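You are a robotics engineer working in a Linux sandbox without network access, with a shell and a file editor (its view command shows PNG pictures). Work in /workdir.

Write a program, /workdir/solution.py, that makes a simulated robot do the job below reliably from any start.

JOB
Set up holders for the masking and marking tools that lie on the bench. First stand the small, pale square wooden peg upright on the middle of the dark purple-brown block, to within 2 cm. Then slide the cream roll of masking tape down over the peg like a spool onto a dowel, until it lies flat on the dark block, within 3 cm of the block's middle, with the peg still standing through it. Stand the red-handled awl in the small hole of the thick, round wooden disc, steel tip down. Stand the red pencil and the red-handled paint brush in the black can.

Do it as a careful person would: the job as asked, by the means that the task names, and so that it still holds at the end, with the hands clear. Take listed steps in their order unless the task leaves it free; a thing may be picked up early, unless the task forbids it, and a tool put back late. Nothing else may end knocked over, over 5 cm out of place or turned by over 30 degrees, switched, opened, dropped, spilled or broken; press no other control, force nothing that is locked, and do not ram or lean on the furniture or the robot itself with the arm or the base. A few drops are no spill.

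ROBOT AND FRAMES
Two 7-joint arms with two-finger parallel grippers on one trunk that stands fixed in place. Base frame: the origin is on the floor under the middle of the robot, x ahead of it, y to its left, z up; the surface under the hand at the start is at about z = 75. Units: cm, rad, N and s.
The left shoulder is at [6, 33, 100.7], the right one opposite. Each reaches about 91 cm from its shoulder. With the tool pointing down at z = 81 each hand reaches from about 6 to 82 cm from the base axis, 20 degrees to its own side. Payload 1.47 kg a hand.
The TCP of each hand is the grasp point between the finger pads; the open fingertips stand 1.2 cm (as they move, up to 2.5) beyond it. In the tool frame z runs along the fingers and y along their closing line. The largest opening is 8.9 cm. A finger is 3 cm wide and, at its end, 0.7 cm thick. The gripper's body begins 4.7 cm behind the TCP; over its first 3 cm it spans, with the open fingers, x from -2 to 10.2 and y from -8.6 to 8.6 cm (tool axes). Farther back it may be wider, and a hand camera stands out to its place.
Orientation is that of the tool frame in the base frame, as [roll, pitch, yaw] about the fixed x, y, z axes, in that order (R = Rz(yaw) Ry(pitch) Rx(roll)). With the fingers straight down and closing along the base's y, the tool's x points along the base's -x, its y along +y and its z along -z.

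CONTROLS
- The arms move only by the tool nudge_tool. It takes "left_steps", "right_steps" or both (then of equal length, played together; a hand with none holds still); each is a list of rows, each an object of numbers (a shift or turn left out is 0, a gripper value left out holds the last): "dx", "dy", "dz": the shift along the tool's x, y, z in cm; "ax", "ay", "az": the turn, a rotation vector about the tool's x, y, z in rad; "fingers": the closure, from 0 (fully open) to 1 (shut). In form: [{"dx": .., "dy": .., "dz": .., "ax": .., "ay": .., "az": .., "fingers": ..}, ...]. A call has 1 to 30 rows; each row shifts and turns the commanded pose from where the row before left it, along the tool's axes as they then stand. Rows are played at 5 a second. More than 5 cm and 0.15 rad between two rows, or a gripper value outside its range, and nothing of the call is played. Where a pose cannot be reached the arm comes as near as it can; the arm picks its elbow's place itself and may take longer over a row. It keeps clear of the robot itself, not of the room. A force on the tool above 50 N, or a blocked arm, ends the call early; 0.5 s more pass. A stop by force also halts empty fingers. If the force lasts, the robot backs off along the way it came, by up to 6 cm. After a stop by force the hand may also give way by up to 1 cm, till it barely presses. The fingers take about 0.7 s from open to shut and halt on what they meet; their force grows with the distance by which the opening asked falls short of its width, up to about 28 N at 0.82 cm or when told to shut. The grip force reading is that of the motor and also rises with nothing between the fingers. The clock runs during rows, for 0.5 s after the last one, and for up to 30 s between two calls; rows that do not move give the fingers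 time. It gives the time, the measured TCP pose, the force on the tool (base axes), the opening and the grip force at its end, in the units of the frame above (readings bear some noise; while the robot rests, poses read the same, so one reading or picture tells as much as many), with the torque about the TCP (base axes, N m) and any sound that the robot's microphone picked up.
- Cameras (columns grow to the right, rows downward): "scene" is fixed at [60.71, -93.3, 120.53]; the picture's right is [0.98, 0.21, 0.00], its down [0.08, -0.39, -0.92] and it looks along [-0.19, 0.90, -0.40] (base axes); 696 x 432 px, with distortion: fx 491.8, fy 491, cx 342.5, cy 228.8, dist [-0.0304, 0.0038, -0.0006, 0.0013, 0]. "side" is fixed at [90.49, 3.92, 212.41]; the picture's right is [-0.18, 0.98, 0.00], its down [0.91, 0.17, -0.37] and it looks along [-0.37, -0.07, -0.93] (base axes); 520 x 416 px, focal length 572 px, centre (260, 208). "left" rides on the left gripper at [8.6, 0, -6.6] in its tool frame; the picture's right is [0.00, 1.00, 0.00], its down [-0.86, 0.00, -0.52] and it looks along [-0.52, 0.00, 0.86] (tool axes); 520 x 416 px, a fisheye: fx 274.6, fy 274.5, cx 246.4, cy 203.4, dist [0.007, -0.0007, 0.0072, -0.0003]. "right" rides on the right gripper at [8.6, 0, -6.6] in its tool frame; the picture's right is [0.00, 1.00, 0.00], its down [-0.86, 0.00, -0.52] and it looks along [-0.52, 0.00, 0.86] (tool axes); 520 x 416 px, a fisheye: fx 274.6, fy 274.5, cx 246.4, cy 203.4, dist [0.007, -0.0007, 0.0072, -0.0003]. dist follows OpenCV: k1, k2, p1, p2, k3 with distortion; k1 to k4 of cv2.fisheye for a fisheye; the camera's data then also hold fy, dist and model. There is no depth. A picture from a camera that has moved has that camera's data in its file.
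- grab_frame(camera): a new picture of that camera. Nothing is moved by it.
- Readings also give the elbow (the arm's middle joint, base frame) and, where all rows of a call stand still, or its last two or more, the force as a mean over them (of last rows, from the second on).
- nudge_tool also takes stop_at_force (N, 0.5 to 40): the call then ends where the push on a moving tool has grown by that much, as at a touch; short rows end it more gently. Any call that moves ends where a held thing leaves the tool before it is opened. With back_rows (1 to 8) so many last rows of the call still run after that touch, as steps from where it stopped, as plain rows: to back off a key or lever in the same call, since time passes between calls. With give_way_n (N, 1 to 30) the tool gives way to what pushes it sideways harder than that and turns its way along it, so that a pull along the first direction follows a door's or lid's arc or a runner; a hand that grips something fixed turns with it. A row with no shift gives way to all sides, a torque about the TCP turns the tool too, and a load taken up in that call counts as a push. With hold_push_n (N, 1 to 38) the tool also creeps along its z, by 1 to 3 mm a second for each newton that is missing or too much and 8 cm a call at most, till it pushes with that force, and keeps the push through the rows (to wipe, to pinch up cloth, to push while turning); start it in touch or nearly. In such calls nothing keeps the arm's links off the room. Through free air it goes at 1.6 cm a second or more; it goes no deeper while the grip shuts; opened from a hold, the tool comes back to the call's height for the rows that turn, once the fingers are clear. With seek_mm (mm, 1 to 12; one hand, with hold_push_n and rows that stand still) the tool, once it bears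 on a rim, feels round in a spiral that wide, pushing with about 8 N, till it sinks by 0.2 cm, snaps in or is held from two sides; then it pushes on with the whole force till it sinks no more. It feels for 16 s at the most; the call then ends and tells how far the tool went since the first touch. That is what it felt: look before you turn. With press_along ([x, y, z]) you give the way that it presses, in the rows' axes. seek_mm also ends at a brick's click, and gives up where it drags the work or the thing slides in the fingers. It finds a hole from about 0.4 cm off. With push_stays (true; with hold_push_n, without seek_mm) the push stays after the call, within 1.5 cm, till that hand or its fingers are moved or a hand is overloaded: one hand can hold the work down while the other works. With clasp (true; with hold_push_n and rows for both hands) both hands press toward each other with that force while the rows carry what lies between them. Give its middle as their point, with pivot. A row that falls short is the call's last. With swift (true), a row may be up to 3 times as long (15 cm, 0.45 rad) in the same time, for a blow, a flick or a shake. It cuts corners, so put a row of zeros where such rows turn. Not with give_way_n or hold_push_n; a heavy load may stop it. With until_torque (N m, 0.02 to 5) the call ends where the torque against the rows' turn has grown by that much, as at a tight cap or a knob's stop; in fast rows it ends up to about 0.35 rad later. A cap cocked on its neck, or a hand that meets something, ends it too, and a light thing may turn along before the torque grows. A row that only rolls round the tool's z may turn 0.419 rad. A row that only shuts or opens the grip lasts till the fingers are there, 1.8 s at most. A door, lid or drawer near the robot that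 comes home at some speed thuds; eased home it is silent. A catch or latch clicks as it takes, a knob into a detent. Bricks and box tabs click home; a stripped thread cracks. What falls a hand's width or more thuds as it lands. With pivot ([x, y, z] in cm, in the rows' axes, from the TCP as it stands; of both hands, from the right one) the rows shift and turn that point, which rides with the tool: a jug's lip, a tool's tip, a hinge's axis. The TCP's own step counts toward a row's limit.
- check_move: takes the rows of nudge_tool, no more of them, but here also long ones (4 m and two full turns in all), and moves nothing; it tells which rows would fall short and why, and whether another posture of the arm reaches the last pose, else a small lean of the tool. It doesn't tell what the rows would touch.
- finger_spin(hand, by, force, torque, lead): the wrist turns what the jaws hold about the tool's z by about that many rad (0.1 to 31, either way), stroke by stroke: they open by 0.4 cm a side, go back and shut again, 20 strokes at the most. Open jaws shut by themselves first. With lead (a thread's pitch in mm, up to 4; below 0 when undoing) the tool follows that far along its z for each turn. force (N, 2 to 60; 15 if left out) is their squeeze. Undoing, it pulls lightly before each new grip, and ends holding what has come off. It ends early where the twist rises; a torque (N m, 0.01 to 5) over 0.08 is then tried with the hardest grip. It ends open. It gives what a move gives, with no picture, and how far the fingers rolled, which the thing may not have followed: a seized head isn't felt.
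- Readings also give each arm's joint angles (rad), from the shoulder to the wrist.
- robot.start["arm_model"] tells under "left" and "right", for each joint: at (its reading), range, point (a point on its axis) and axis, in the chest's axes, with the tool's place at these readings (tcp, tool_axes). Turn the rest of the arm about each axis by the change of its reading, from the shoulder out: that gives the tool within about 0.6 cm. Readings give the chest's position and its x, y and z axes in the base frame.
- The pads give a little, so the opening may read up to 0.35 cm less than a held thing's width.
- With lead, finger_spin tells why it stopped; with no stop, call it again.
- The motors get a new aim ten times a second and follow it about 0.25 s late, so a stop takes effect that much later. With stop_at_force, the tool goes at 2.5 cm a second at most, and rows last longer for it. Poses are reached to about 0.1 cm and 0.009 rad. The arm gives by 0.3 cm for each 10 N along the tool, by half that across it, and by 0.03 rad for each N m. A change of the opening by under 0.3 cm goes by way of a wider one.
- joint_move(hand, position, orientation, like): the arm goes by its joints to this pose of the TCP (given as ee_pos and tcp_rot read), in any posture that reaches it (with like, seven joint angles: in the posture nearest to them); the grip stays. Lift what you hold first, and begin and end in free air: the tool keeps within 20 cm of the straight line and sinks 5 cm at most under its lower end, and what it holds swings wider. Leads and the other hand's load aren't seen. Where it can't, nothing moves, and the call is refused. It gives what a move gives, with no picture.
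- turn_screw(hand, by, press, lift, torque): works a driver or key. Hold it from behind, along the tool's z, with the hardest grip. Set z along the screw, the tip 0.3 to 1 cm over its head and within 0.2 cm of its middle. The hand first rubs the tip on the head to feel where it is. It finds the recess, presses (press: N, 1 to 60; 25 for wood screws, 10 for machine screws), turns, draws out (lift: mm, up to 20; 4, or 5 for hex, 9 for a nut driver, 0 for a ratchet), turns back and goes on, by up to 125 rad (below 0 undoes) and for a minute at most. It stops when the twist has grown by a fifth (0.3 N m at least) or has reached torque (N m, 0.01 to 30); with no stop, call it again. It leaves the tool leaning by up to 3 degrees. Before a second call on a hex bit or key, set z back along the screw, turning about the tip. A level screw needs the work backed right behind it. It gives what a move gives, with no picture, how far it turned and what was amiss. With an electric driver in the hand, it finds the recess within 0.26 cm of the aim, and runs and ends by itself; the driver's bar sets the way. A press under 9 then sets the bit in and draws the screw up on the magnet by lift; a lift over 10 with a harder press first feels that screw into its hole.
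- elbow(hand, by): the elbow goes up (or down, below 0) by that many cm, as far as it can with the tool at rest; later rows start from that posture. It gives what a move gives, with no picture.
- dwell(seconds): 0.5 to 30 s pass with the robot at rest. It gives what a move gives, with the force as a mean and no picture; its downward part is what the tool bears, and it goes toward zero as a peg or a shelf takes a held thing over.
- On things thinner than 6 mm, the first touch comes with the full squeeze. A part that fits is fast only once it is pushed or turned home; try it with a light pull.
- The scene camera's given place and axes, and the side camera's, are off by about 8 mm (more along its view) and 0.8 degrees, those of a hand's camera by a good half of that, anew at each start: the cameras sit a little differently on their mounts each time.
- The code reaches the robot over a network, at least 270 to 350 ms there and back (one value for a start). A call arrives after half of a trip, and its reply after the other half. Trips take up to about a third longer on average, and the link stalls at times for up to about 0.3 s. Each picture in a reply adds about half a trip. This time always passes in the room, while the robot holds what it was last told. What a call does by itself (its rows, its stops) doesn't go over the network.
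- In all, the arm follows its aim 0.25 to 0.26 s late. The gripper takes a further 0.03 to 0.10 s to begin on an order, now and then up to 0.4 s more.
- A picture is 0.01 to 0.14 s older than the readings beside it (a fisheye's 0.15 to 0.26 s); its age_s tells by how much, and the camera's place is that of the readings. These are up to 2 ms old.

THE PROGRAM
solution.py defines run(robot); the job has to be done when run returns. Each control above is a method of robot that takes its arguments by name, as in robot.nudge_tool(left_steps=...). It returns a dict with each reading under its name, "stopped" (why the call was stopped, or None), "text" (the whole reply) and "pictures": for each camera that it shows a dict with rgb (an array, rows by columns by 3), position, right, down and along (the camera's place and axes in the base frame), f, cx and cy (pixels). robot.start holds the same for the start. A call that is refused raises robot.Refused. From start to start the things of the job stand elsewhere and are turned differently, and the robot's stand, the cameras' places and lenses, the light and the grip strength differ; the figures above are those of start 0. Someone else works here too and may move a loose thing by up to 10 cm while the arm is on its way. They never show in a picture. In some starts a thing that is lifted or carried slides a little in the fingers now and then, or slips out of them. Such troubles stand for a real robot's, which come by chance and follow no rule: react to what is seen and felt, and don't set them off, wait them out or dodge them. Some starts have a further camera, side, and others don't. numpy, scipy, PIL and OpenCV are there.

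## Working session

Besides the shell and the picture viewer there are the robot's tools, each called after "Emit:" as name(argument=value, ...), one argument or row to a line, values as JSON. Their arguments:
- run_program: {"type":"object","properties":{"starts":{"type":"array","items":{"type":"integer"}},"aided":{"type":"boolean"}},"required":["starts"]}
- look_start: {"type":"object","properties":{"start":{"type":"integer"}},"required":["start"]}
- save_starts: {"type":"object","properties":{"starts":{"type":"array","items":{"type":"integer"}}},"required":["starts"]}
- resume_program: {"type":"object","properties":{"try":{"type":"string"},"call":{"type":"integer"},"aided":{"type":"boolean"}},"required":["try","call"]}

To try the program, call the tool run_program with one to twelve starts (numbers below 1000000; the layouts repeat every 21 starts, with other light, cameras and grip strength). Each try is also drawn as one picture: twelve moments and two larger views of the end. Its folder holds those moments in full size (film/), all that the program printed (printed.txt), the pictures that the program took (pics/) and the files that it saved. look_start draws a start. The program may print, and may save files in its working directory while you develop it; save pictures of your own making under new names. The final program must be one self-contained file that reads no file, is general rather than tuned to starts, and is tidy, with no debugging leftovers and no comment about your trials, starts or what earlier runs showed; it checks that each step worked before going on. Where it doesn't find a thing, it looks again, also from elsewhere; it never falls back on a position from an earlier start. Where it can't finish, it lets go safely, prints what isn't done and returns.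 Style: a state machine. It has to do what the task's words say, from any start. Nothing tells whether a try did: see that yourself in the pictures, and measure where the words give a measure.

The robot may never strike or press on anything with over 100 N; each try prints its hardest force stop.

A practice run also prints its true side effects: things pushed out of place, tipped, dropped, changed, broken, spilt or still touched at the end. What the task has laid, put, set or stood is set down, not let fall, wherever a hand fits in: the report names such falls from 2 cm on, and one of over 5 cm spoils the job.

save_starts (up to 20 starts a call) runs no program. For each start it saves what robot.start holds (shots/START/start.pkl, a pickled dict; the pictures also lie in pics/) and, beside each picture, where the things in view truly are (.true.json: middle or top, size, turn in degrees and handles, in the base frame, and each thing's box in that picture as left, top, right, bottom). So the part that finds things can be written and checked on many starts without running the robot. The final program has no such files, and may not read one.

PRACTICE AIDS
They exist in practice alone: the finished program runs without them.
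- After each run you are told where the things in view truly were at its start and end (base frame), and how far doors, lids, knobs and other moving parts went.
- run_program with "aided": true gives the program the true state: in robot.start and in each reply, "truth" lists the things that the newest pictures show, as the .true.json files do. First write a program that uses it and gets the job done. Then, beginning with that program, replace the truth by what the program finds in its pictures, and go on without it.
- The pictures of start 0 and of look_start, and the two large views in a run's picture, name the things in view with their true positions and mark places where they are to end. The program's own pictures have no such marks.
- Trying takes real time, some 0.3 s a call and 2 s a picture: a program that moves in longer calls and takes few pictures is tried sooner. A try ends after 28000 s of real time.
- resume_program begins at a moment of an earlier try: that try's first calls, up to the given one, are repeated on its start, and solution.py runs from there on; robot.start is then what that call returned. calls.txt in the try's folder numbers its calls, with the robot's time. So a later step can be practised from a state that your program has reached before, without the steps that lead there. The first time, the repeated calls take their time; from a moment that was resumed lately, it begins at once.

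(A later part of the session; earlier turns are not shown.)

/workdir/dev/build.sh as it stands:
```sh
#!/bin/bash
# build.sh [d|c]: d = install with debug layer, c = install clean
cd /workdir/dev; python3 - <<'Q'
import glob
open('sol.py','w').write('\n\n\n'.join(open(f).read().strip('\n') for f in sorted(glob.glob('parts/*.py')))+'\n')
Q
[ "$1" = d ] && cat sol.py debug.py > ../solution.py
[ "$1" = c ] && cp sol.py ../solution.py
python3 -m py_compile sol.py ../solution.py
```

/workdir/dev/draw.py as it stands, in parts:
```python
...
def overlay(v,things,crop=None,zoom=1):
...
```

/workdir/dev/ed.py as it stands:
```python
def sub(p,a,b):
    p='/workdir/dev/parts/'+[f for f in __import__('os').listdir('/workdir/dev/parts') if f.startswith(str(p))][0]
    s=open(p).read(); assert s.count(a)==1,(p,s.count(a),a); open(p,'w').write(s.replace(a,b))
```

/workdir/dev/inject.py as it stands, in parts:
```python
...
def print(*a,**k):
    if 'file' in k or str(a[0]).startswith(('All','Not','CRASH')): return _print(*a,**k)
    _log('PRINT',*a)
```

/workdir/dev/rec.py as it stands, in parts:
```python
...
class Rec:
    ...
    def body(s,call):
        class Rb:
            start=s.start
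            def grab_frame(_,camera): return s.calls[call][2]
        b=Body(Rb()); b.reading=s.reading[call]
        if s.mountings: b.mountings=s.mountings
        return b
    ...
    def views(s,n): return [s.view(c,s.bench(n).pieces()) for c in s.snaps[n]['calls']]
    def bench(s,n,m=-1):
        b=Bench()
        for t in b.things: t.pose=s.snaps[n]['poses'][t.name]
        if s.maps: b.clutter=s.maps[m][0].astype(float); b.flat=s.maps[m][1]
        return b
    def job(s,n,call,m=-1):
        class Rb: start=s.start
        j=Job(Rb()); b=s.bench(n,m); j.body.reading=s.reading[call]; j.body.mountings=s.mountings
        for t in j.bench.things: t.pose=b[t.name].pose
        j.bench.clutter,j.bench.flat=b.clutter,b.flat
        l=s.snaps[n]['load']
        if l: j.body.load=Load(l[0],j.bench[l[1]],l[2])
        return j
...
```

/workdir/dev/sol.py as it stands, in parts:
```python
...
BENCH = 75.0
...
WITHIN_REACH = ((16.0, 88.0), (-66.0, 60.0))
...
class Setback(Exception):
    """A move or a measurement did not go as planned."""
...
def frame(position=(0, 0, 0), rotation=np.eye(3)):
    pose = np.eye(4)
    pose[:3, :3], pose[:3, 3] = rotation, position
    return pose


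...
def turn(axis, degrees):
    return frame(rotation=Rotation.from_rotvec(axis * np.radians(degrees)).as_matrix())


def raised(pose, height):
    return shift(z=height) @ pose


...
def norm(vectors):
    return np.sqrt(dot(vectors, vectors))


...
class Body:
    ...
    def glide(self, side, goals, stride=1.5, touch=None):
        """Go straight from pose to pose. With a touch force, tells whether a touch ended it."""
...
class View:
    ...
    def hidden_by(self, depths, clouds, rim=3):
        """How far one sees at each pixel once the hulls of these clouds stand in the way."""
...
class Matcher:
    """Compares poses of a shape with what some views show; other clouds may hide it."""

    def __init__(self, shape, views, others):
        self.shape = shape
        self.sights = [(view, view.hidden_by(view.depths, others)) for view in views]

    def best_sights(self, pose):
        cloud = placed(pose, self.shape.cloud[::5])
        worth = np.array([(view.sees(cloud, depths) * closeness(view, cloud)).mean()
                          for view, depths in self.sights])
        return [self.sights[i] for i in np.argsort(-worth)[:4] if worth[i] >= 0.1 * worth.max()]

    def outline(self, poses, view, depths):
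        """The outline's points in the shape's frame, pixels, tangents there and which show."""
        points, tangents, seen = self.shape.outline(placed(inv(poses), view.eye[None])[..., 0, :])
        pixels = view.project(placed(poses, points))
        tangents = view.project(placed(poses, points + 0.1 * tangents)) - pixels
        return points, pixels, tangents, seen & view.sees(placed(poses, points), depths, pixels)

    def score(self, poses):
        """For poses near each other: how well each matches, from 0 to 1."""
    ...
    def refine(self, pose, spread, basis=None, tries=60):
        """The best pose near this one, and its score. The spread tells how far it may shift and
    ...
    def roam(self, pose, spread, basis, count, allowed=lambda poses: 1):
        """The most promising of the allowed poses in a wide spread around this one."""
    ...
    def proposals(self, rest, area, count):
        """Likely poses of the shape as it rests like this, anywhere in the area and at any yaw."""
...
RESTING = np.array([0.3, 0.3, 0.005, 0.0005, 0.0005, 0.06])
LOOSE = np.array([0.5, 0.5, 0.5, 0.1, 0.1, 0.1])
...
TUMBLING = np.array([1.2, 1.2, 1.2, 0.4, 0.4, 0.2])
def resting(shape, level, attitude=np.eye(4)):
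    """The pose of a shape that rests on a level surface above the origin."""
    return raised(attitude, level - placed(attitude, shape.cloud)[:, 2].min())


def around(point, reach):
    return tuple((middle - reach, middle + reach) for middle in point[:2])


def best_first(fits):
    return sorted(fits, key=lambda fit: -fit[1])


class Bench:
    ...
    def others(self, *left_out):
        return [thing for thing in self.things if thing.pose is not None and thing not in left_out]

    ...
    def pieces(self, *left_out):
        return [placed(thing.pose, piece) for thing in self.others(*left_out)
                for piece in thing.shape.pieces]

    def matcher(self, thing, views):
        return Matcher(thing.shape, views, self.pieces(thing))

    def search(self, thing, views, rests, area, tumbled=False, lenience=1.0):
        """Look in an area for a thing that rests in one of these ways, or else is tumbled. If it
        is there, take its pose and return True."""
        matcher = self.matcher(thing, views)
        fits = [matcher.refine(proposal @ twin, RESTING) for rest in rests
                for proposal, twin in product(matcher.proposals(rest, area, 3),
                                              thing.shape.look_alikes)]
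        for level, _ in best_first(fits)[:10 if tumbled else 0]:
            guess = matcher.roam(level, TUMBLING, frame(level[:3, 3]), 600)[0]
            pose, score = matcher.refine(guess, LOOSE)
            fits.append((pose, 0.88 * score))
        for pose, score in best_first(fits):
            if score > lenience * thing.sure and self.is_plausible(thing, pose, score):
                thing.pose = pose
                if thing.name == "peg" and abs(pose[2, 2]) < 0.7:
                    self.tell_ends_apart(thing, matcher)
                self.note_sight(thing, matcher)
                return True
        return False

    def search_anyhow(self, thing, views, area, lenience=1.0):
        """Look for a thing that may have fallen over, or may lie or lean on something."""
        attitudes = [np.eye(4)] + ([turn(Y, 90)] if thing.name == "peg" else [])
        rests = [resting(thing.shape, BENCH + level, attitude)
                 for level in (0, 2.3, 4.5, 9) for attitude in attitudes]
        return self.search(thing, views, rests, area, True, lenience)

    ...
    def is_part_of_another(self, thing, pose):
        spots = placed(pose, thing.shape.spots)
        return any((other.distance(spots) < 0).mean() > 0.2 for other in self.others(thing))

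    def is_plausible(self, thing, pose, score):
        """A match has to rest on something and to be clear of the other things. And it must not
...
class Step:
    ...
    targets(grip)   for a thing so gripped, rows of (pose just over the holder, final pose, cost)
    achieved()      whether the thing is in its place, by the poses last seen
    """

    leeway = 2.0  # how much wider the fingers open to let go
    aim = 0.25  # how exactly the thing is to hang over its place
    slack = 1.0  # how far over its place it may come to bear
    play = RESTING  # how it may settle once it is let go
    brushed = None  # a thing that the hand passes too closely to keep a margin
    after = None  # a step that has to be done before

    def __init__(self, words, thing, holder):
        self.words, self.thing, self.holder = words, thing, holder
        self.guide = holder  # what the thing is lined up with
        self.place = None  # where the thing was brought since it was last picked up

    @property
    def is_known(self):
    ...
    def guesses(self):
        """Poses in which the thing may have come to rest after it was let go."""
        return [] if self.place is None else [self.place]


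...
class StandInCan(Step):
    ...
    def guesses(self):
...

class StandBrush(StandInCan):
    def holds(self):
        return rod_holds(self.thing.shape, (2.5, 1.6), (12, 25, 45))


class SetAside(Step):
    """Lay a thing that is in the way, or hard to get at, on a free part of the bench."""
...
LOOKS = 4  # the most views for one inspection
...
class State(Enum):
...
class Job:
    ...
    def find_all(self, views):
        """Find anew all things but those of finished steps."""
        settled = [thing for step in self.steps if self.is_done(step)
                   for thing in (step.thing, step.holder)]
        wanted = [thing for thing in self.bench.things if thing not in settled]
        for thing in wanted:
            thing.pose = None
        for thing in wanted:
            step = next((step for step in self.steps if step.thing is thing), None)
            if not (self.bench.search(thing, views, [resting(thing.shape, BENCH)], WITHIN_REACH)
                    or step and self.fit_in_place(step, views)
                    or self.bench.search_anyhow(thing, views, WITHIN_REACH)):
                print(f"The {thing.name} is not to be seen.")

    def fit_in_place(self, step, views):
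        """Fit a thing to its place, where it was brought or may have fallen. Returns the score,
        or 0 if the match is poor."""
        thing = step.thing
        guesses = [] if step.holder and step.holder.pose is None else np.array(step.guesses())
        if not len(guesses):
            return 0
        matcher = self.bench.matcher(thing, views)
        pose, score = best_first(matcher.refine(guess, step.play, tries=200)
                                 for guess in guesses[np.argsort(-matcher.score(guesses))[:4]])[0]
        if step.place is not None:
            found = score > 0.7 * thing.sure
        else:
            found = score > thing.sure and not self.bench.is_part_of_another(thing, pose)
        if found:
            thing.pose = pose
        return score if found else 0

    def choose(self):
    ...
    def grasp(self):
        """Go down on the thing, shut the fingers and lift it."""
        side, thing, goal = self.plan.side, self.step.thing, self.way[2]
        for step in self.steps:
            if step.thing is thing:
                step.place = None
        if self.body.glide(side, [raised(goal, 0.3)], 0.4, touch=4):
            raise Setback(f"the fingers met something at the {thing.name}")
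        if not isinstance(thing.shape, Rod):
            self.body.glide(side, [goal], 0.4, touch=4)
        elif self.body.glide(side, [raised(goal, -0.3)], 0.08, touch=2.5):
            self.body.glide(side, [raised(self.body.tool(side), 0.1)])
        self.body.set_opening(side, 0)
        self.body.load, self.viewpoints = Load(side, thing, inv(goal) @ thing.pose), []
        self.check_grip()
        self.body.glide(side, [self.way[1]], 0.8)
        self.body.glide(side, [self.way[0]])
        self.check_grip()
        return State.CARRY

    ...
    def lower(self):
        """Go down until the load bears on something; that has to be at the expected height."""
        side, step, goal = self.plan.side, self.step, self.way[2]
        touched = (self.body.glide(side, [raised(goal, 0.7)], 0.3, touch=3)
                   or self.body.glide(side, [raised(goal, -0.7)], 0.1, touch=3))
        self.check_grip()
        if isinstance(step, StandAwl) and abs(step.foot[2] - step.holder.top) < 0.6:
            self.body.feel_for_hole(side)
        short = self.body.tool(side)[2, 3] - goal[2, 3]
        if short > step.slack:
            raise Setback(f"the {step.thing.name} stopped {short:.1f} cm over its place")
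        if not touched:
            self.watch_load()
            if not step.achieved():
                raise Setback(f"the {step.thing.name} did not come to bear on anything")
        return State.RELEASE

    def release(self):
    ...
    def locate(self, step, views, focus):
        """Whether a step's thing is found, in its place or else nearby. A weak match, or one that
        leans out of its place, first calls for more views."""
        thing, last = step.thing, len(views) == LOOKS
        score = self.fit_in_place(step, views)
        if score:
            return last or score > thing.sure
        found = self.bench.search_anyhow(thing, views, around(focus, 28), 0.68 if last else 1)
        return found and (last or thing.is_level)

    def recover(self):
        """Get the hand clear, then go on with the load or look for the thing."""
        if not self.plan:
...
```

```bash
cd /workdir/dev; cat rec.py; cat t_one.py; cat debug.py; cat inject.py; cat draw.py; cat t_inplace.py
```

```text
"""replay helper: R=Rec('010_start107'); R.view(call), R.snaps[n], R.bench(n)"""
import pickle,sys,glob,warnings; sys.path.insert(0,'/workdir/dev'); warnings.simplefilter('ignore')
from sol import *
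import sol
class Rec:
    def __init__(s,name):
        s.dir=glob.glob('/workdir/runs/'+name)[0]; f=open(s.dir+'/rec.pkl','rb'); s.calls={}; s.snaps={}; s.maps=[]; s.reading={}
        while True:
            try: e=pickle.load(f)
            except EOFError: break
            if e[0]=='start': s.start=last=e[1]
            elif e[0]=='call':
                s.calls[e[1]]=e[2:]
                if e[2]!='grab_frame': last=e[4]
                s.reading[e[1]]=last
            elif e[0]=='snap': s.snaps[e[1]]=dict(zip(('tag','calls','name','before','poses','mountings','load','truth'),e[2:]))
            else: s.maps.append(e[1:])
        s.mountings=list(s.snaps.values())[-1]['mountings'] if s.snaps else None
    def body(s,call):
        class Rb:
            start=s.start
            def grab_frame(_,camera): return s.calls[call][2]
        b=Body(Rb()); b.reading=s.reading[call]
        if s.mountings: b.mountings=s.mountings
        return b
    def view(s,call,things=[]):
        v=s.body(call).look(s.calls[call][1]['camera'],things); v.call=call; return v
    def views(s,n): return [s.view(c,s.bench(n).pieces()) for c in s.snaps[n]['calls']]
    def bench(s,n,m=-1):
        b=Bench()
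        for t in b.things: t.pose=s.snaps[n]['poses'][t.name]
        if s.maps: b.clutter=s.maps[m][0].astype(float); b.flat=s.maps[m][1]
        return b
    def job(s,n,call,m=-1):
        class Rb: start=s.start
        j=Job(Rb()); b=s.bench(n,m); j.body.reading=s.reading[call]; j.body.mountings=s.mountings
        for t in j.bench.things: t.pose=b[t.name].pose
        j.bench.clutter,j.bench.flat=b.clutter,b.flat
        l=s.snaps[n]['load']
        if l: j.body.load=Load(l[0],j.bench[l[1]],l[2])
        return j
def showmap(R,n,m,f):
    c=R.maps[m][0].astype(float); h=(c<0).sum(-1)
    im=cv2.applyColorMap(np.clip(h*18,0,255).astype(np.uint8),cv2.COLORMAP_JET); im[R.maps[m][1]&(h==0)]=(90,60,60)
    im=cv2.resize(im,None,fx=6,fy=6,interpolation=cv2.INTER_NEAREST)
    for t in R.bench(n).others():
        for p in t.cloud: cv2.circle(im,(int((p[1]-AREA[1][0]+.5)*6),int((p[0]-AREA[0][0]+.5)*6)),1,(255,255,255),-1)
    return im[::-1,::-1]
from rec import *
import re
ims=[]
for name,n in (('014_start318',67),('014_start319',28),('014_start316',33)):
    R=Rec(name); s=R.snaps[n]; b=R.bench(n,0); t=b[s['name']]; t.pose=s['before']; V=R.views(n); m=b.matcher(t,V); tr=np.array(s['truth'][t.name]['centre'])
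    fits=[]
    for level in (0,2.3,4.5,9):
        for p,tw in product(m.proposals(resting(t.shape,BENCH+level),around(t.position,28),3),t.shape.look_alikes):
            p=p@tw; l=m.refine(p,RESTING)[1]; g=m.roam(p,TUMBLING,frame(p[:3,3]),600)[0]; q,sc=m.refine(g,LOOSE)
            fits.append((round(float(sc),2),level,round(float(l),2),round(float(norm(p[:3,3]-tr)),1),round(float(norm(q[:3,3]-tr)),1),b.is_plausible(t,q,sc),q))
    fits.sort(key=lambda f:-f[0]); print(name,[f[:6] for f in fits[:5]],'nearest',min(fits,key=lambda f:f[3])[:6])
    q=fits[0][-1]
    for v in V[:2]:
        im=np.clip(np.exp(v.logs)-10,0,255).astype(np.uint8)[...,::-1].copy(); im=cv2.resize(im,None,fx=2,fy=2)
        _,px,_,seen=m.outline(q,v,m.sights[V.index(v)][1])
        for p,k in zip(px,seen): cv2.circle(im,tuple(int(2*a) for a in p),1,(0,255,0) if k else (255,0,0),-1)
        ims.append(cv2.getRectSubPix(im,(380,330),tuple(float(2*a) for a in v.project(tr))))
cv2.imwrite('/tmp/m.png',np.vstack([np.hstack(ims[0::2]),np.hstack(ims[1::2])]))
# ================================================================ DEBUG LAYER (development only)
import pickle as _pickle, time as _time, os as _os, traceback as _tb, warnings as _w
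_w.simplefilter('ignore')
_NAMES={'upright wood block':'peg','dark wood block':'block','masking tape':'tape','red-handled awl':'awl','bored round plinth':'disc','pencil':'pencil','black can':'can','paint brush':'brush'}
class _D: f=None; truth={}; calls=0; job=None; n=0; t=0
def _log(*a):
    if _D.f: print(f'[{_D.calls} {_D.t:.0f}s]',*a,file=_D.f,flush=True)
def _r(v,n=2): return (np.round(np.asarray(v,float),n)+0).tolist()
def _err(thing,pose=None):
    pose=thing.pose if pose is None else pose
    if pose is None: return 'None'
    s=f'at {_r(pose[:3,3])} x{_r(pose[:3,0])}'
    if not isinstance(thing.shape,Rod): s+=f' z{_r(pose[:3,2])}'
    t=_D.truth.get(thing.name)
    if t: s+=f" | true{_D.calls-t['call']:+d} err {_r(pose[:3,3]-t['centre'])} yaw {t['yaw']} tilt {t['tilt']}"
    return s
class _Tap:
    def __init__(s,robot):
        s.robot,s.start,s.Refused=robot,robot.start,robot.Refused; s.last=robot.start
        s.out=open('rec.pkl','wb'); _pickle.dump(('start',{k:v for k,v in robot.start.items() if k!='pictures'}),s.out)
    def __getattr__(s,name):
        def call(**k):
            _D.calls+=1
            try: r=getattr(s.robot,name)(**k)
            except s.Refused as e:
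                _log('REFUSED',name,str(e)[:300],_r(k.get('like',0),1),_r(k.get('position',0),0)); raise
            _D.t=r.get('time',_D.t)
            for t in r.get('truth') or []:
                if t['name'] in _NAMES: _D.truth[_NAMES[t['name']]]=dict(t,call=_D.calls)
            if name=='grab_frame':
                _D.pic=r['pictures'][k['camera']]
            else:
                s.last=r
                h=k.get('hand') or ('left' if 'left_steps' in k else 'right'); rows=k.get(h+'_steps',[])
                extra=''
                if name=='joint_move' and 'like' in k: extra=f"dq {np.abs(np.array(r[h+'_joint angles'])-k['like']).max():.2f} q{_r(r[h+'_joint angles'],1)}"
                _log('  ',name[:5],h,len(rows),{a:b for a,b in k.items() if a not in('hand','left_steps','right_steps','position','orientation','like')} or '','p',_r(r[h+'_ee_pos']),'F',_r(r[h+'_wrist_force'],1),'w',r[h+'_grip_width'],extra,
                     ('STOP '+r['stopped']) if r['stopped'] else '', ('SEEK '+r['text'][:420].replace('\n',' | ')) if 'seek_mm' in k else '', ('SOUND '+str([l for l in r['text'].split('\n') if 'sound' in l.lower() or 'heard' in l.lower()])) if ('sound' in r['text'].lower() or 'heard' in r['text'].lower()) else '')
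            _pickle.dump(('call',_D.calls,name,k,r),s.out); s.out.flush()
            return r
        return call
def _overlay(v,things,focus,size=260):
    im=np.clip(np.exp(v.logs)-10,0,255).astype(np.uint8)[...,::-1].copy(); zoom=2
    im=cv2.resize(im,None,fx=zoom,fy=zoom,interpolation=cv2.INTER_CUBIC)
    for t in things:
        m=Matcher(t.shape,[v],[placed(o.pose,p) for o in things if o is not t for p in o.shape.pieces])
        _,px,_,seen=m.outline(t.pose,*m.sights[0])
        for p,s in zip(px,seen):
            cv2.circle(im,tuple(int(round(a*16)) for a in (p+.5)*zoom-.5),14,(0,255,0) if s else (255,0,0),-1,cv2.LINE_AA,4)
    c=np.clip((v.project(focus)+.5)*zoom,size,np.array(im.shape[1::-1])-size)
    return cv2.getRectSubPix(im,(2*size,2*size),tuple(float(a) for a in c))
def _snap(tag,views,thing,before=None):
    b=_D.job.bench; _D.n+=1; _os.makedirs('ov',exist_ok=True)
    load=_D.job.body.load
    _pickle.dump(('snap',_D.n,tag,[v.call for v in views],thing.name,before,{t.name:t.pose for t in b.things},dict(_D.job.body.mountings),load and (load.side,load.thing.name,load.grip),dict(_D.truth)),_D.tap.out)
    pose=thing.pose if thing.pose is not None else before
    if pose is not None and len(views)<=4:
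        cv2.imwrite(f'ov/{_D.n:03d}_{_D.calls}_{tag}_{thing.name}.jpg',np.hstack([_overlay(v,b.others(),pose[:3,3]) for v in views]))
    return _D.n
def _wrap(cls,name,maker): setattr(cls,name,maker(getattr(cls,name)))
def _look(f):
    def g(s,*a):
        v=f(s,*a); v.call=_D.calls; return v
    return g
_wrap(Body,'look',_look)
def _refine(f):
    def g(s,*a,**k):
        r=f(s,*a,**k); _D.scores=getattr(_D,'scores',[])+[round(float(r[1]),2)]; return r
    return g
_wrap(Matcher,'refine',_refine)
def _traced(tag,get):
    def maker(f):
        def g(s,*a,**k):
            thing,views=get(s,*a); before=thing.pose; outer=getattr(_D,'scores',[]); _D.scores=[]
            r=f(s,*a,**k); sc=_D.scores; _D.scores=outer+sc
            n=_snap(tag,views,thing,before)
            moved='' if before is None or thing.pose is None else f'moved {_r(thing.pose[:3,3]-before[:3,3])} {np.degrees(angle_between(before,thing.pose)):.1f}deg'
            _log(f' #{n}',tag,thing.name,r if tag!='locate' else round(float(r),2),sc if len(sc)<5 else (sc[0],sorted(sc)[-3:]),moved,_err(thing)); return r
        return g
    return maker
_wrap(Bench,'follow',_traced('follow',lambda s,t,v,*a:(t,v)))
_wrap(Bench,'search',_traced('search',lambda s,t,v,*a:(t,v)))
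_wrap(Bench,'follow_held',_traced('grip',lambda s,t,v,*a:(t,v)))
_wrap(Job,'fit_in_place',_traced('locate',lambda s,st,v,*a:(st.thing,v)))
_tbh=tip_beside_hole
def tip_beside_hole(v,h):
    r=_tbh(v,h); _log('  tip',v.side,r and (_r(r[0]),round(r[1],2))); return r
def _aim(f):
    def g(s,side,focus,*a,**k):
        r=f(s,side,focus,*a,**k); e=(s.body.tool(side)@CAMERA)[:3,3]-focus
        _log(' aim',side,r,f'd {norm(e):.0f} dir {_r(unit(e))}'); return r
    return g
_wrap(Planner,'aim_camera',_aim)
def _state(name):
    def maker(f):
        def g(s,*a):
            t=_time.process_time(); _log('==',name,s.step.words if s.step else '')
            try: r=f(s,*a)
            except Setback as e:
                _log('!! SETBACK',e); raise
            if name=='choose' and s.plan and r is State.APPROACH:
                p=s.plan; w=p.options.cheapest_from(s.body.joints(p.side))[0]; _log(f' plan {s.step.words}: {p.side} hold {p.hold.cost:.1f} cost {p.cost:.1f} open {p.hold.opening:.1f} z {_r(w[-1][:3,2])} room {s.planner.hand_room(w,p.hold.opening,s.step.thing):.1f}')
            if s.body.load and name in('grasp','align'):
                g_=s.body.load.grip; _log(' grip',_r(g_[:3,3]),'x',_r(g_[:3,0]),'z',_r(g_[:3,2]),'goal',_r(s.way[-1][:3,3]))
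            if name=='survey': _pickle.dump(('map',s.bench.clutter.astype(np.float16),s.bench.flat),_D.tap.out)
            if _time.process_time()-t>3: _log(f' cpu {_time.process_time()-t:.0f}')
            return r
        return g
    return maker
for _s in State:
    if hasattr(Job,_s.name.lower()): _wrap(Job,_s.name.lower(),_state(_s.name.lower()))
def print(*a,**k):
    import builtins
    if 'file' in k: return builtins.print(*a,**k)
    _log('PRINT',*a)
    if not str(a[0]).endswith(': done'): builtins.print(str(a[0])[:130])
def run(robot):
    _D.f=open('log.txt','w'); _D.tap=_Tap(robot); _D.job=Job(_D.tap)
    try: _D.job.run()
    except Exception:
        _log(_tb.format_exc()); print('CRASH '+_tb.format_exc()[-120:])
# ---- practice only: let each thing fall once somewhere on its carry
_G=np.random.default_rng(int(_os.getcwd().split('start')[-1])); _dropped=set()
def _travel(f):
    def g(s,side,route):
        l=s.body.load
        if l and l.side==side and l.thing.name not in _dropped:
            _dropped.add(l.thing.name); u=_G.uniform(.25,1.0)
            d=np.r_[0,np.cumsum(norm(np.diff(route,axis=0)))]; at=u*d[-1]
            q=np.array([np.interp(at,d,route[:,j]) for j in range(7)])
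            f(s,side,np.vstack([route[d<at],q]))
            if l.thing.name=='peg': s.body.glide(side,[s.body.tool(side)@turn(Y,_G.choice([-30,30]))])
            _log('INJECT',l.thing.name,f'u {u:.2f}',_r(l.thing.position,1),'bottom',_r(l.thing.bottom,1))
            s.body.set_opening(side,s.body.opening(side)+3); s.body.set_opening(side,0)
            raise Setback('x')
        return f(s,side,route)
    return g
_wrap(Planner,'travel',_travel)
_print=print
def print(*a,**k):
    if 'file' in k or str(a[0]).startswith(('All','Not','CRASH')): return _print(*a,**k)
    _log('PRINT',*a)
from sol import *
def overlay(v,things,crop=None,zoom=1):
    im=np.clip(np.exp(v.logs)-10,0,255).astype(np.uint8)[...,::-1].copy()
    im=cv2.resize(im,None,fx=zoom,fy=zoom,interpolation=cv2.INTER_CUBIC)
    for t in things:
        if t.pose is None: continue
        m=Matcher(t.shape,[v],[placed(o.pose,p) for o in things if o is not t and o.pose is not None for p in o.shape.pieces])
        _,px,_,seen=m.outline(t.pose,*m.sights[0])
        for p,s in zip(px,seen):
            cv2.circle(im,tuple(int(round(a*16)) for a in (p+.5)*zoom-.5),8*(1+(zoom>1)),(0,255,0) if s else (255,0,0),-1,cv2.LINE_AA,4)
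    if crop is not None:
        c=((v.project(crop[0])+.5)*zoom); im=cv2.getRectSubPix(im,(crop[1],crop[1]),tuple(float(a) for a in c))
    return im
from rec import *
import glob,time
for d in sorted(glob.glob('/workdir/runs/'+sys.argv[1])):
    R=Rec(d.split('/')[-1])
    for n,s in R.snaps.items():
        if s['tag']=='locate' and s['name'] in('pencil','brush') and len(s['calls'])==2 and s['before'][2,3]>80:
            j=R.job(n,s['calls'][-1]); st=[x for x in j.steps if x.thing.name==s['name']][0]; st.place=s['before']; old=st.thing.pose; t0=time.time()
            sc=j.fit_in_place(st,R.views(n)); tr=s['truth'][s['name']]['centre']
            print(d[-3:],n,s['name'],round(sc,2),'err',np.round(st.thing.position-tr,1),'old',np.round(old[:3,3]-tr,1),st.achieved(),'%.1fs'%(time.time()-t0))
```

```bash
cd /workdir/dev; cat > t_can.py <<'E'
from rec import *
import re,draw
def fit(j,st,views,mask):
    t=st.thing; m=j.bench.matcher(t,views)
    if mask and st.fellow.pose is not None:
        m.sights=[(v,np.where(v.hidden_by(np.full_like(d,999),[st.fellow.cloud])<999,0,d)) for v,d in m.sights]
    g=np.array(st.guesses())
    return best_first(m.refine(x,st.play,tries=200) for x in g[np.argsort(-m.score(g))[:4]])[0]
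def one(name):
    R=Rec(name); out=[]; ims=[]; seen=set()
    for n,s in R.snaps.items():
        if s['name'] in('brush','pencil') and s['tag'] in('locate','search') and len(s['calls'])==2 and (s['name'],s['calls'][0]) not in seen:
            seen.add((s['name'],s['calls'][0]))
            j=R.job(n,s['calls'][-1],0); st=[x for x in j.steps if x.thing.name==s['name']][0]
            if st.holder.pose is None or s['before'] is None or norm((s['before'][:3,3]-st.holder.position)[:2])>30: continue
            V=R.views(n); tr=s['truth'].get(s['name']); 
            incan=tr and norm((np.array(tr['centre'])-st.holder.position)[:2])<4.5
            r=[fit(j,st,V,k) for k in (0,1)]
            out.append(f"{name[-3:]} #{n} {s['name']} incan {incan} plain {r[0][1]:.2f} masked {r[1][1]:.2f}"+(f" err {norm(r[0][0][:3,3]-tr['centre']):.1f} {norm(r[1][0][:3,3]-tr['centre']):.1f}" if incan else ''))
            if incan==False and s['name']=='brush':
                st.thing.pose=r[0][0]; ims.append(np.hstack([draw.overlay(v,[st.thing],(st.holder.position+4*Z,300),2) for v in V]))
    return '\n'.join(out),ims
if __name__=='__main__':
    from multiprocessing import Pool
    I=[]
    with Pool(2) as p:
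        for o,ims in p.imap(one,[d.split('/')[-1] for a in sys.argv[1:] for d in sorted(glob.glob('/workdir/runs/'+a))]): print(o,flush=True); I+=ims
    if I:
        I=I[:6]+[I[0]*0]*(len(I[:6])%2); cv2.imwrite('/tmp/m.png',np.vstack([np.hstack(I[i:i+2]) for i in range(0,len(I),2)]))
E
OMP_NUM_THREADS=1 timeout 570 python3 t_can.py '014_start*'
```

```text
312 #65 pencil incan False plain 0.12 masked 0.12
312 #69 pencil incan False plain 0.15 masked 0.15
312 #78 pencil incan True plain 0.79 masked 0.78 err 0.1 0.1
312 #81 brush incan False plain 0.58 masked 0.37
312 #84 pencil incan True plain 0.80 masked 0.83 err 0.1 0.1
312 #91 brush incan False plain 0.61 masked 0.20
312 #93 pencil incan True plain 0.79 masked 0.79 err 0.1 0.1
312 #103 pencil incan True plain 0.79 masked 0.78 err 0.1 0.1
312 #104 brush incan True plain 0.59 masked 0.60 err 0.6 0.7
313 #54 pencil incan True plain 0.79 masked 0.79 err 0.2 0.2
313 #89 brush incan False plain 0.44 masked 0.51
313 #100 brush incan True plain 0.59 masked 0.57 err 0.5 0.5
314 #60 pencil incan False plain 0.13 masked 0.13
314 #69 pencil incan True plain 0.86 masked 0.86 err 0.1 0.1
314 #75 pencil incan True plain 0.82 masked 0.82 err 0.2 0.2
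314 #85 pencil incan True plain 0.69 masked 0.69 err 0.1 0.1
314 #86 brush incan True plain 0.69 masked 0.68 err 0.4 0.6
315 #57 pencil incan True plain 0.82 masked 0.82 err 0.2 0.1
315 #92 brush incan False plain 0.50 masked 0.49
315 #101 brush incan True plain 0.55 masked 0.57 err 1.3 1.5
316 #87 pencil incan False plain 0.15 masked 0.14
316 #91 pencil incan False plain 0.16 masked 0.17
316 #101 pencil incan True plain 0.79 masked 0.78 err 0.1 0.1
316 #104 brush incan False plain 0.56 masked 0.27
316 #107 pencil incan True plain 0.74 masked 0.74 err 0.1 0.1
316 #115 pencil incan True plain 0.73 masked 0.68 err 0.1 0.3
316 #116 brush incan True plain 0.57 masked 0.58 err 0.6 0.5
317 #54 pencil incan False plain 0.15 masked 0.15
317 #68 pencil incan True plain 0.81 masked 0.81 err 0.1 0.1
317 #71 brush incan False plain 0.46 masked 0.36
317 #74 pencil incan True plain 0.69 masked 0.69 err 0.1 0.1
317 #82 pencil incan True plain 0.59 masked 0.59 err 2.0 2.1
317 #83 brush incan True plain 0.67 masked 0.58 err 0.3 0.6
318 #91 pencil incan False plain 0.12 masked 0.12
318 #135 pencil incan False plain 0.07 masked 0.07
318 #146 brush incan False plain 0.25 masked 0.25
318 #153 brush incan False plain 0.30 masked 0.30
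318 #161 brush incan True plain 0.58 masked 0.58 err 0.2 0.2
319 #62 pencil incan False plain 0.15 masked 0.15
319 #71 pencil incan True plain 0.81 masked 0.81 err 0.2 0.2
319 #75 brush incan False plain 0.46 masked 0.22
319 #79 brush incan False plain 0.50 masked 0.22
319 #82 pencil incan True plain 0.81 masked 0.81 err 0.2 0.2
319 #90 pencil incan True plain 0.58 masked 0.57 err 0.7 0.7
319 #91 brush incan True plain 0.54 masked 0.48 err 0.6 2.8
320 #78 pencil incan True plain 0.77 masked 0.77 err 0.1 0.1
320 #81 brush incan False plain 0.31 masked 0.35
320 #84 pencil incan True plain 0.78 masked 0.78 err 0.1 0.1
320 #91 pencil incan True plain 0.78 masked 0.78 err 0.1 0.1
320 #101 pencil incan True plain 0.71 masked 0.34 err 4.6 4.9
320 #102 brush incan True plain 0.65 masked 0.46 err 0.5 1.6
321 #131 pencil incan False plain 0.05 masked 0.05
321 #136 pencil incan False plain 0.15 masked 0.15
321 #145 pencil incan True plain 0.83 masked 0.83 err 0.1 0.1
321 #148 brush incan False plain 0.50 masked 0.24
321 #151 pencil incan True plain 0.83 masked 0.83 err 0.1 0.1
```

View /tmp/m.png

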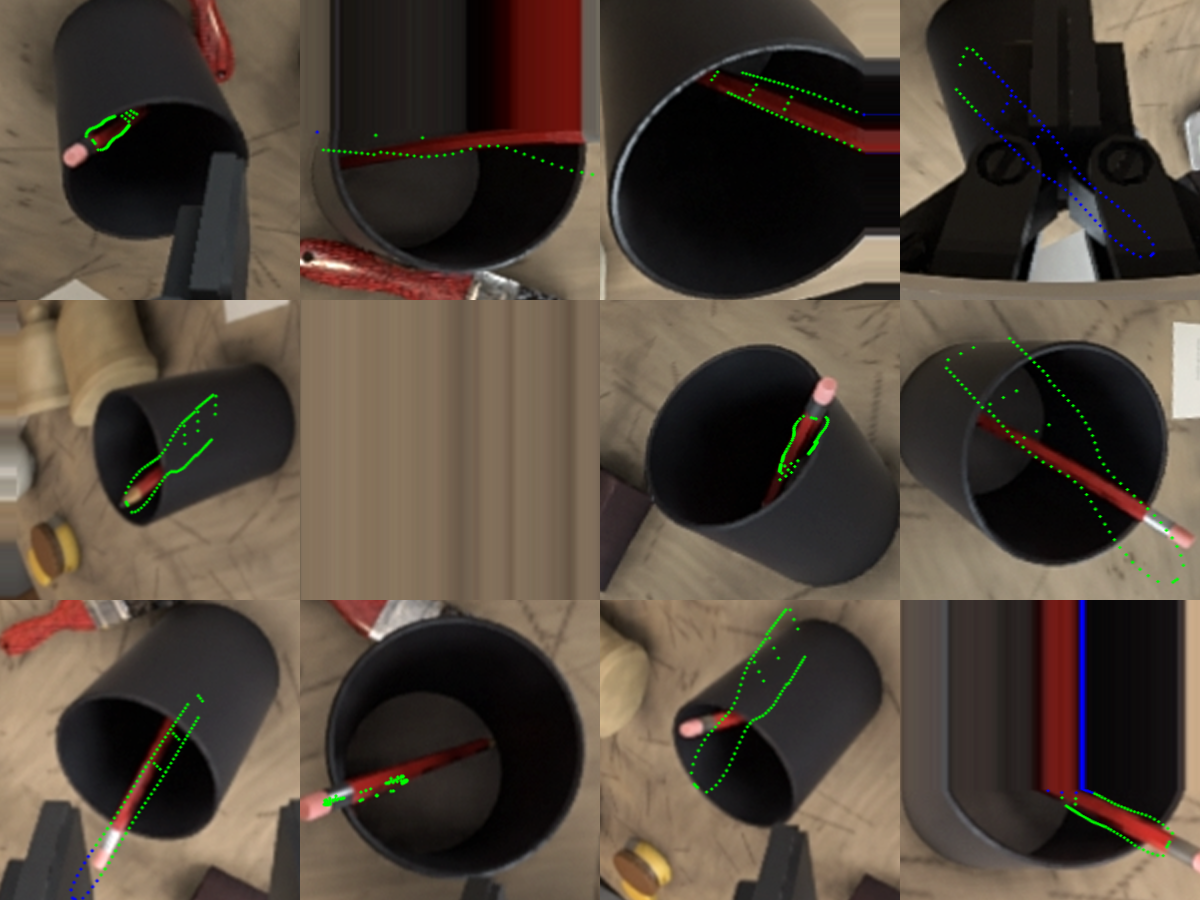

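```bash
cd /workdir/dev; cat ed.py; OMP_NUM_THREADS=1 timeout 500 python3 t_one.py; ls /workdir/runs/014_start313
```

```text
def sub(p,a,b):
    p='/workdir/dev/parts/'+[f for f in __import__('os').listdir('/workdir/dev/parts') if f.startswith(str(p))][0]
    s=open(p).read(); assert s.count(a)==1,(p,s.count(a),a); open(p,'w').write(s.replace(a,b))
014_start318 [(0.79, 0, 0.79, 4.6, 4.0, False), (0.79, 2.3, 0.59, 2.2, 4.2, False), (0.78, 0, 0.79, 4.6, 5.4, False), (0.78, 4.5, 0.52, 1.0, 0.2, True), (0.61, 0, 0.52, 23.6, 24.0, False)] nearest (0.78, 4.5, 0.52, 1.0, 0.2, True)
014_start319 [(0.55, 2.3, 0.42, 0.1, 0.2, True), (0.55, 4.5, 0.29, 2.6, 0.2, True), (0.54, 0, 0.37, 2.3, 0.2, True), (0.5, 2.3, 0.41, 24.3, 24.7, False), (0.43, 4.5, 0.3, 21.7, 23.7, False)] nearest (0.55, 2.3, 0.42, 0.1, 0.2, True)
014_start316 [(0.41, 9, 0.22, 0.4, 0.1, True), (0.32, 4.5, 0.22, 4.5, 2.4, False), (0.25, 0, 0.11, 8.9, 9.2, False), (0.25, 2.3, 0.2, 6.9, 4.4, False), (0.24, 0, 0.17, 9.7, 9.4, False)] nearest (0.41, 9, 0.22, 0.4, 0.1, True)
calls.txt
film
film.png
log.txt
ov
pics
printed.txt
rec.pkl
solution.py
```

```bash
cd /workdir/dev; cat > /tmp/e.py <<'E'
from ed import sub
sub(60,"best_first(fits)[:10 if tumbled else 0]","best_first(fits)[:24 if tumbled else 0]")
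sub(50,'''    """Compares poses of a shape with what some views show; other clouds may hide it."""

    def __init__(self, shape, views, others):
        self.shape = shape
        self.sights = [(view, view.hidden_by(view.depths, others)) for view in views]
''','''    """Compares poses of a shape with what some views show; other clouds may hide it."""

    def __init__(self, shape, views, others):
        self.shape = shape
        self.sights = [(view, view.hidden_by(view.depths, others)) for view in views]

    def blank_out(self, cloud):
        """Let nothing count where this cloud shows, whether it is in front or behind."""
        for view, depths in self.sights:
            depths[view.hidden_by(np.full_like(depths, np.inf), [cloud]) < 999] = 0
''')
sub(80,'''        self.place = None  # where the thing was brought since it was last picked up
''','''        self.place = None  # where the thing was brought since it was last picked up
        self.is_set_down = False  # whether it was also let go there
''')
sub(80,'''    brushed = None  # a thing''','''    double = None  # a thing in the same place that may be taken for it
    brushed = None  # a thing''')
sub(80,'''class StandBrush(StandInCan):
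    def holds(self):''','''class StandBrush(StandInCan):
    @property
    def double(self):
        return self.fellow

    def holds(self):''')
sub(90,'''            step = next((step for step in self.steps if step.thing is thing), None)
            if not (self.bench.search(thing, views, [resting(thing.shape, BENCH)], WITHIN_REACH)
                    or step and self.fit_in_place(step, views)
                    or self.bench.search_anyhow(thing, views, WITHIN_REACH)):
                print(f"The {thing.name} is not to be seen.")
''','''            step = next((step for step in self.steps if step.thing is thing), None)
            if not (self.bench.search(thing, views, [resting(thing.shape, BENCH)], WITHIN_REACH)
                    or step and step.is_set_down and self.fit_in_place(step, views)
                    or self.bench.search_anyhow(thing, views, WITHIN_REACH)
                    or step and self.fit_in_place(step, views)):
                print(f"The {thing.name} is not to be seen.")
''')
sub(90,'''        matcher = self.bench.matcher(thing, views)
        pose, score = best_first(matcher.refine(guess, step.play, tries=200)
                                 for guess in guesses[np.argsort(-matcher.score(guesses))[:4]])[0]
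        if step.place is not None:
            found = score > 0.7 * thing.sure
        else:
            found = score > thing.sure and not self.bench.is_part_of_another(thing, pose)
        if found:
            thing.pose = pose
        return score if found else 0
''','''        matcher = self.bench.matcher(thing, views)
        if not step.is_set_down and step.double and step.double.pose is not None:
            matcher.blank_out(step.double.cloud)
        pose, score = best_first(matcher.refine(guess, step.play, tries=200)
                                 for guess in guesses[np.argsort(-matcher.score(guesses))[:4]])[0]
        if score < (0.7 if step.is_set_down else 0.85) * thing.sure:
            return 0
        thing.pose = pose
        return score
''')
sub(90,'''                step.place = None
        if self.body.glide(side, [raised(goal, 0.3)]''','''                step.place, step.is_set_down = None, False
        if self.body.glide(side, [raised(goal, 0.3)]''')
sub(90,'''                raise Setback(f"the {step.thing.name} did not come to bear on anything")
        return State.RELEASE''','''                raise Setback(f"the {step.thing.name} did not come to bear on anything")
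        step.is_set_down = True
        return State.RELEASE''')
sub(90,'''        thing, last = step.thing, len(views) == LOOKS
        score = self.fit_in_place(step, views)
        if score:
            return last or score > thing.sure
        found = self.bench.search_anyhow(thing, views, around(focus, 28), 0.68 if last else 1)
        return found and (last or thing.is_level)
''','''        thing, last = step.thing, len(views) == LOOKS
        lenience = 0.68 if last and thing.name == "tape" else 1  # a tilted roll matches poorly
        score = step.is_set_down and self.fit_in_place(step, views)
        if not score and self.bench.search_anyhow(thing, views, around(focus, 28), lenience):
            return last or thing.is_level
        if not step.is_set_down:
            score = self.fit_in_place(step, views)
        return score > (0 if last else thing.sure)
''')
E
PYTHONPATH=. python3 /tmp/e.py && bash build.sh && OMP_NUM_THREADS=1 timeout 570 python3 t_fallen.py '014_start*'
```

```text
312 #16 peg v2 True sc 0.50 err 0.1 (old 0.1) true [41.8, 3.5, 76.9] tilt 90 axz -0.00 bot 74.8 t16 same-end -1
313 #12 peg v2 True sc 0.65 err 0.1 (old 0.2) true [44.9, 17.2, 76.9] tilt 90 axz 0.00 bot 75.0 t21 same-end 1
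313 #61 pencil v4 True sc 0.81 err 0.2 (old 15.5) true [55.1, -15.2, 83.2] tilt 97 axz 0.89 bot 75.5 t29
314 #12 peg v2 True sc 0.53 err 0.1 (old 0.1) true [33.4, 26.7, 78.9] tilt 180 axz 1.00 bot 75.0 t21 same-end 1
315 #12 peg v2 True sc 0.58 err 0.2 (old 0.2) true [65.2, -0.2, 77.0] tilt 90 axz -0.00 bot 74.8 t17 same-end 1
315 #64 pencil v4 True sc 0.74 err 0.1 (old 19.0) true [59.4, -16.9, 82.5] tilt 71 axz -0.81 bot 75.5 t30
316 #15 peg v3 True sc 0.45 err 0.3 (old 0.3) true [42.9, -19.8, 76.9] tilt 90 axz -0.00 bot 74.8 t22 same-end 1
316 #33 tape v4 True sc 0.43 err 0.1 (old 9.3) true [35.3, 4.8, 85.1] tilt 57 axz 0.55 bot 79.8 t9
316 #88 pencil v2 False sc 0.83 err 0.2 (old 1.8) true [61.2, -21.0, 76.0] tilt 44 axz 0.08 bot 75.1 t14
317 #12 peg v2 True sc 0.50 err 0.1 (old 0.1) true [50.5, 1.3, 76.9] tilt 90 axz 0.00 bot 75.0 t15 same-end -1
317 #26 tape v2 True sc 0.83 err 0.1 (old 0.1) true [39.7, 7.1, 80.7] tilt 0 axz 1.00 bot 79.5 t5
318 #18 peg v4 False sc 0.00 err 93.8 (old 93.8) true [32.3, -27.9, 1.9] tilt 90 axz 0.87 bot 86.6 t27 same-end 1
318 #67 awl v2 False sc 0.78 err 5.0 (old 13.1) true [43.9, -19.7, 79.8] tilt 127 axz -0.06 bot 74.6 t10
318 #147 brush v2 True sc 0.75 err 0.3 (old 0.4) true [53.1, -31.4, 75.6] tilt 179 axz 0.00 bot 75.0 t16
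319 #12 peg v2 False sc 0.60 err 0.3 (old 0.6) true [40.9, -3.3, 77.5] tilt 98 axz -0.13 bot 74.6 t17 same-end -1
319 #28 tape v3 False sc 0.06 err 13.5 (old 13.5) true [31.6, 13.4, 78.5] tilt 26 axz 1.00 bot 90.3 t8
320 #12 peg v2 True sc 0.52 err 0.5 (old 0.5) true [53.9, -1.3, 77.3] tilt 89 axz 0.00 bot 74.9 t20 same-end 1
320 #26 tape v2 True sc 0.69 err 0.7 (old 0.7) true [45.6, 8.0, 76.9] tilt 7 axz 1.00 bot 75.0 t4
320 #44 awl v2 True sc 0.76 err 0.0 (old 0.0) true [53.4, -19.3, 80.0] tilt 89 axz -0.00 bot 79.5 t10
321 #12 peg v2 True sc 0.55 err 1.9 (old 0.2) true [47.8, 10.6, 77.0] tilt 90 axz 1.00 bot 75.0 t15 same-end -0
321 #46 awl v2 False sc 0.07 err 91.1 (old 85.6) true [18.4, -14.5, 5.0] tilt 89 axz -0.68 bot 85.8 t10
321 #149 brush v2 True sc 0.73 err 0.4 (old 0.4) true [82.5, -15.2, 75.7] tilt 1 axz -0.00 bot 75.0 t12
```

```bash
cd /workdir/dev; cat > /tmp/e.py <<'E'
from ed import sub
sub(80,'''    double = None  # a thing in the same place that may be taken for it
''','')
sub(80,'''    @property
    def double(self):
        return self.fellow

''','')
sub(90,'''        matcher = self.bench.matcher(thing, views)
        if not step.is_set_down and step.double and step.double.pose is not None:
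            matcher.blank_out(step.double.cloud)
''','''        matcher = self.bench.matcher(thing, views, wary=not step.is_set_down)
''')
sub(60,'''    def matcher(self, thing, views):
        return Matcher(thing.shape, views, self.pieces(thing))
''','''    def matcher(self, thing, views, wary=False):
        """A wary one cannot take another red rod for the one that it is to match."""
        matcher = Matcher(thing.shape, views, self.pieces(thing))
        for other in self.others(thing):
            if wary and isinstance(thing.shape, Rod) and isinstance(other.shape, Rod):
                matcher.blank_out(other.cloud)
        return matcher
''')
sub(60,'''        matcher = self.matcher(thing, views)
        fits = [matcher.refine(proposal @ twin''','''        matcher = self.matcher(thing, views, wary=tumbled)
        fits = [matcher.refine(proposal @ twin''')
E
PYTHONPATH=. python3 /tmp/e.py && bash build.sh; cat > t_one.py <<'E'
from rec import *
import draw
ims=[]
for name,n in (('014_start321',12),('014_start318',67)):
    R=Rec(name); s=R.snaps[n]; b=R.bench(n,0); t=b[s['name']]; t.pose=s['before']; V=R.views(n); m=b.matcher(t,V,True); tr=np.array(s['truth'][t.name]['centre'])
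    fits=[]
    for level,att in product((0,2.3,4.5,9),[np.eye(4)]+([turn(Y,90)] if t.name=='peg' else [])):
        for p,tw in product(m.proposals(resting(t.shape,BENCH+level,att),around(t.position,28),3),t.shape.look_alikes):
            p,l=m.refine(p@tw,RESTING); g=m.roam(p,TUMBLING,frame(p[:3,3]),600)[0]; q,sc=m.refine(g,LOOSE)
            fits.append((round(float(sc),2),level,round(float(l),2),round(float(norm(p[:3,3]-tr)),1),round(float(norm(q[:3,3]-tr)),1),bool(b.is_plausible(t,q,sc)),round(float(p[2,2]),1),p,q))
    fits.sort(key=lambda f:-f[0]); print(name,[f[:7] for f in fits[:6]]); print([f[:7] for f in sorted(fits,key=lambda f:-f[2])[:6]])
    for q in (fits[0][-1],max(fits,key=lambda f:f[2])[-2]):
        t.pose=q; ims.append(np.hstack([draw.overlay(v,[t],(tr,300),2) for v in V[:2]]))
cv2.imwrite('/tmp/m.png',np.vstack([np.hstack(ims[:2]),np.hstack(ims[2:])]))
E
OMP_NUM_THREADS=1 timeout 500 python3 t_one.py
```

```text
014_start321 [(0.66, 0, 0.55, 1.9, 1.0, False, 1.0), (0.65, 0, 0.55, 0.2, 0.2, False, 0.0), (0.65, 2.3, 0.52, 2.3, 0.4, False, -0.0), (0.64, 2.3, 0.49, 2.3, 1.0, False, -0.0), (0.64, 4.5, 0.32, 5.0, 1.5, False, -0.0), (0.64, 4.5, 0.38, 4.8, 1.2, False, -0.0)]
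[(0.66, 0, 0.55, 1.9, 1.0, False, 1.0), (0.65, 0, 0.55, 0.2, 0.2, False, 0.0), (0.65, 2.3, 0.52, 2.3, 0.4, False, -0.0), (0.63, 0, 0.52, 0.2, 0.8, False, -0.0), (0.6, 0, 0.52, 1.9, 0.5, False, 1.0), (0.64, 2.3, 0.49, 2.3, 1.0, False, -0.0)]
014_start318 [(0.79, 0, 0.79, 4.6, 4.3, False, 1.0), (0.78, 0, 0.78, 4.6, 4.5, False, 1.0), (0.78, 2.3, 0.59, 2.2, 3.8, False, 1.0), (0.76, 4.5, 0.52, 1.0, 0.9, False, 1.0), (0.54, 2.3, 0.43, 7.8, 8.2, False, 1.0), (0.52, 0, 0.52, 8.2, 8.1, False, 1.0)]
[(0.79, 0, 0.79, 4.6, 4.3, False, 1.0), (0.78, 0, 0.78, 4.6, 4.5, False, 1.0), (0.78, 2.3, 0.59, 2.2, 3.8, False, 1.0), (0.76, 4.5, 0.52, 1.0, 0.9, False, 1.0), (0.52, 0, 0.52, 8.2, 8.1, False, 1.0), (0.52, 0, 0.51, 8.2, 8.0, False, 1.0)]
```

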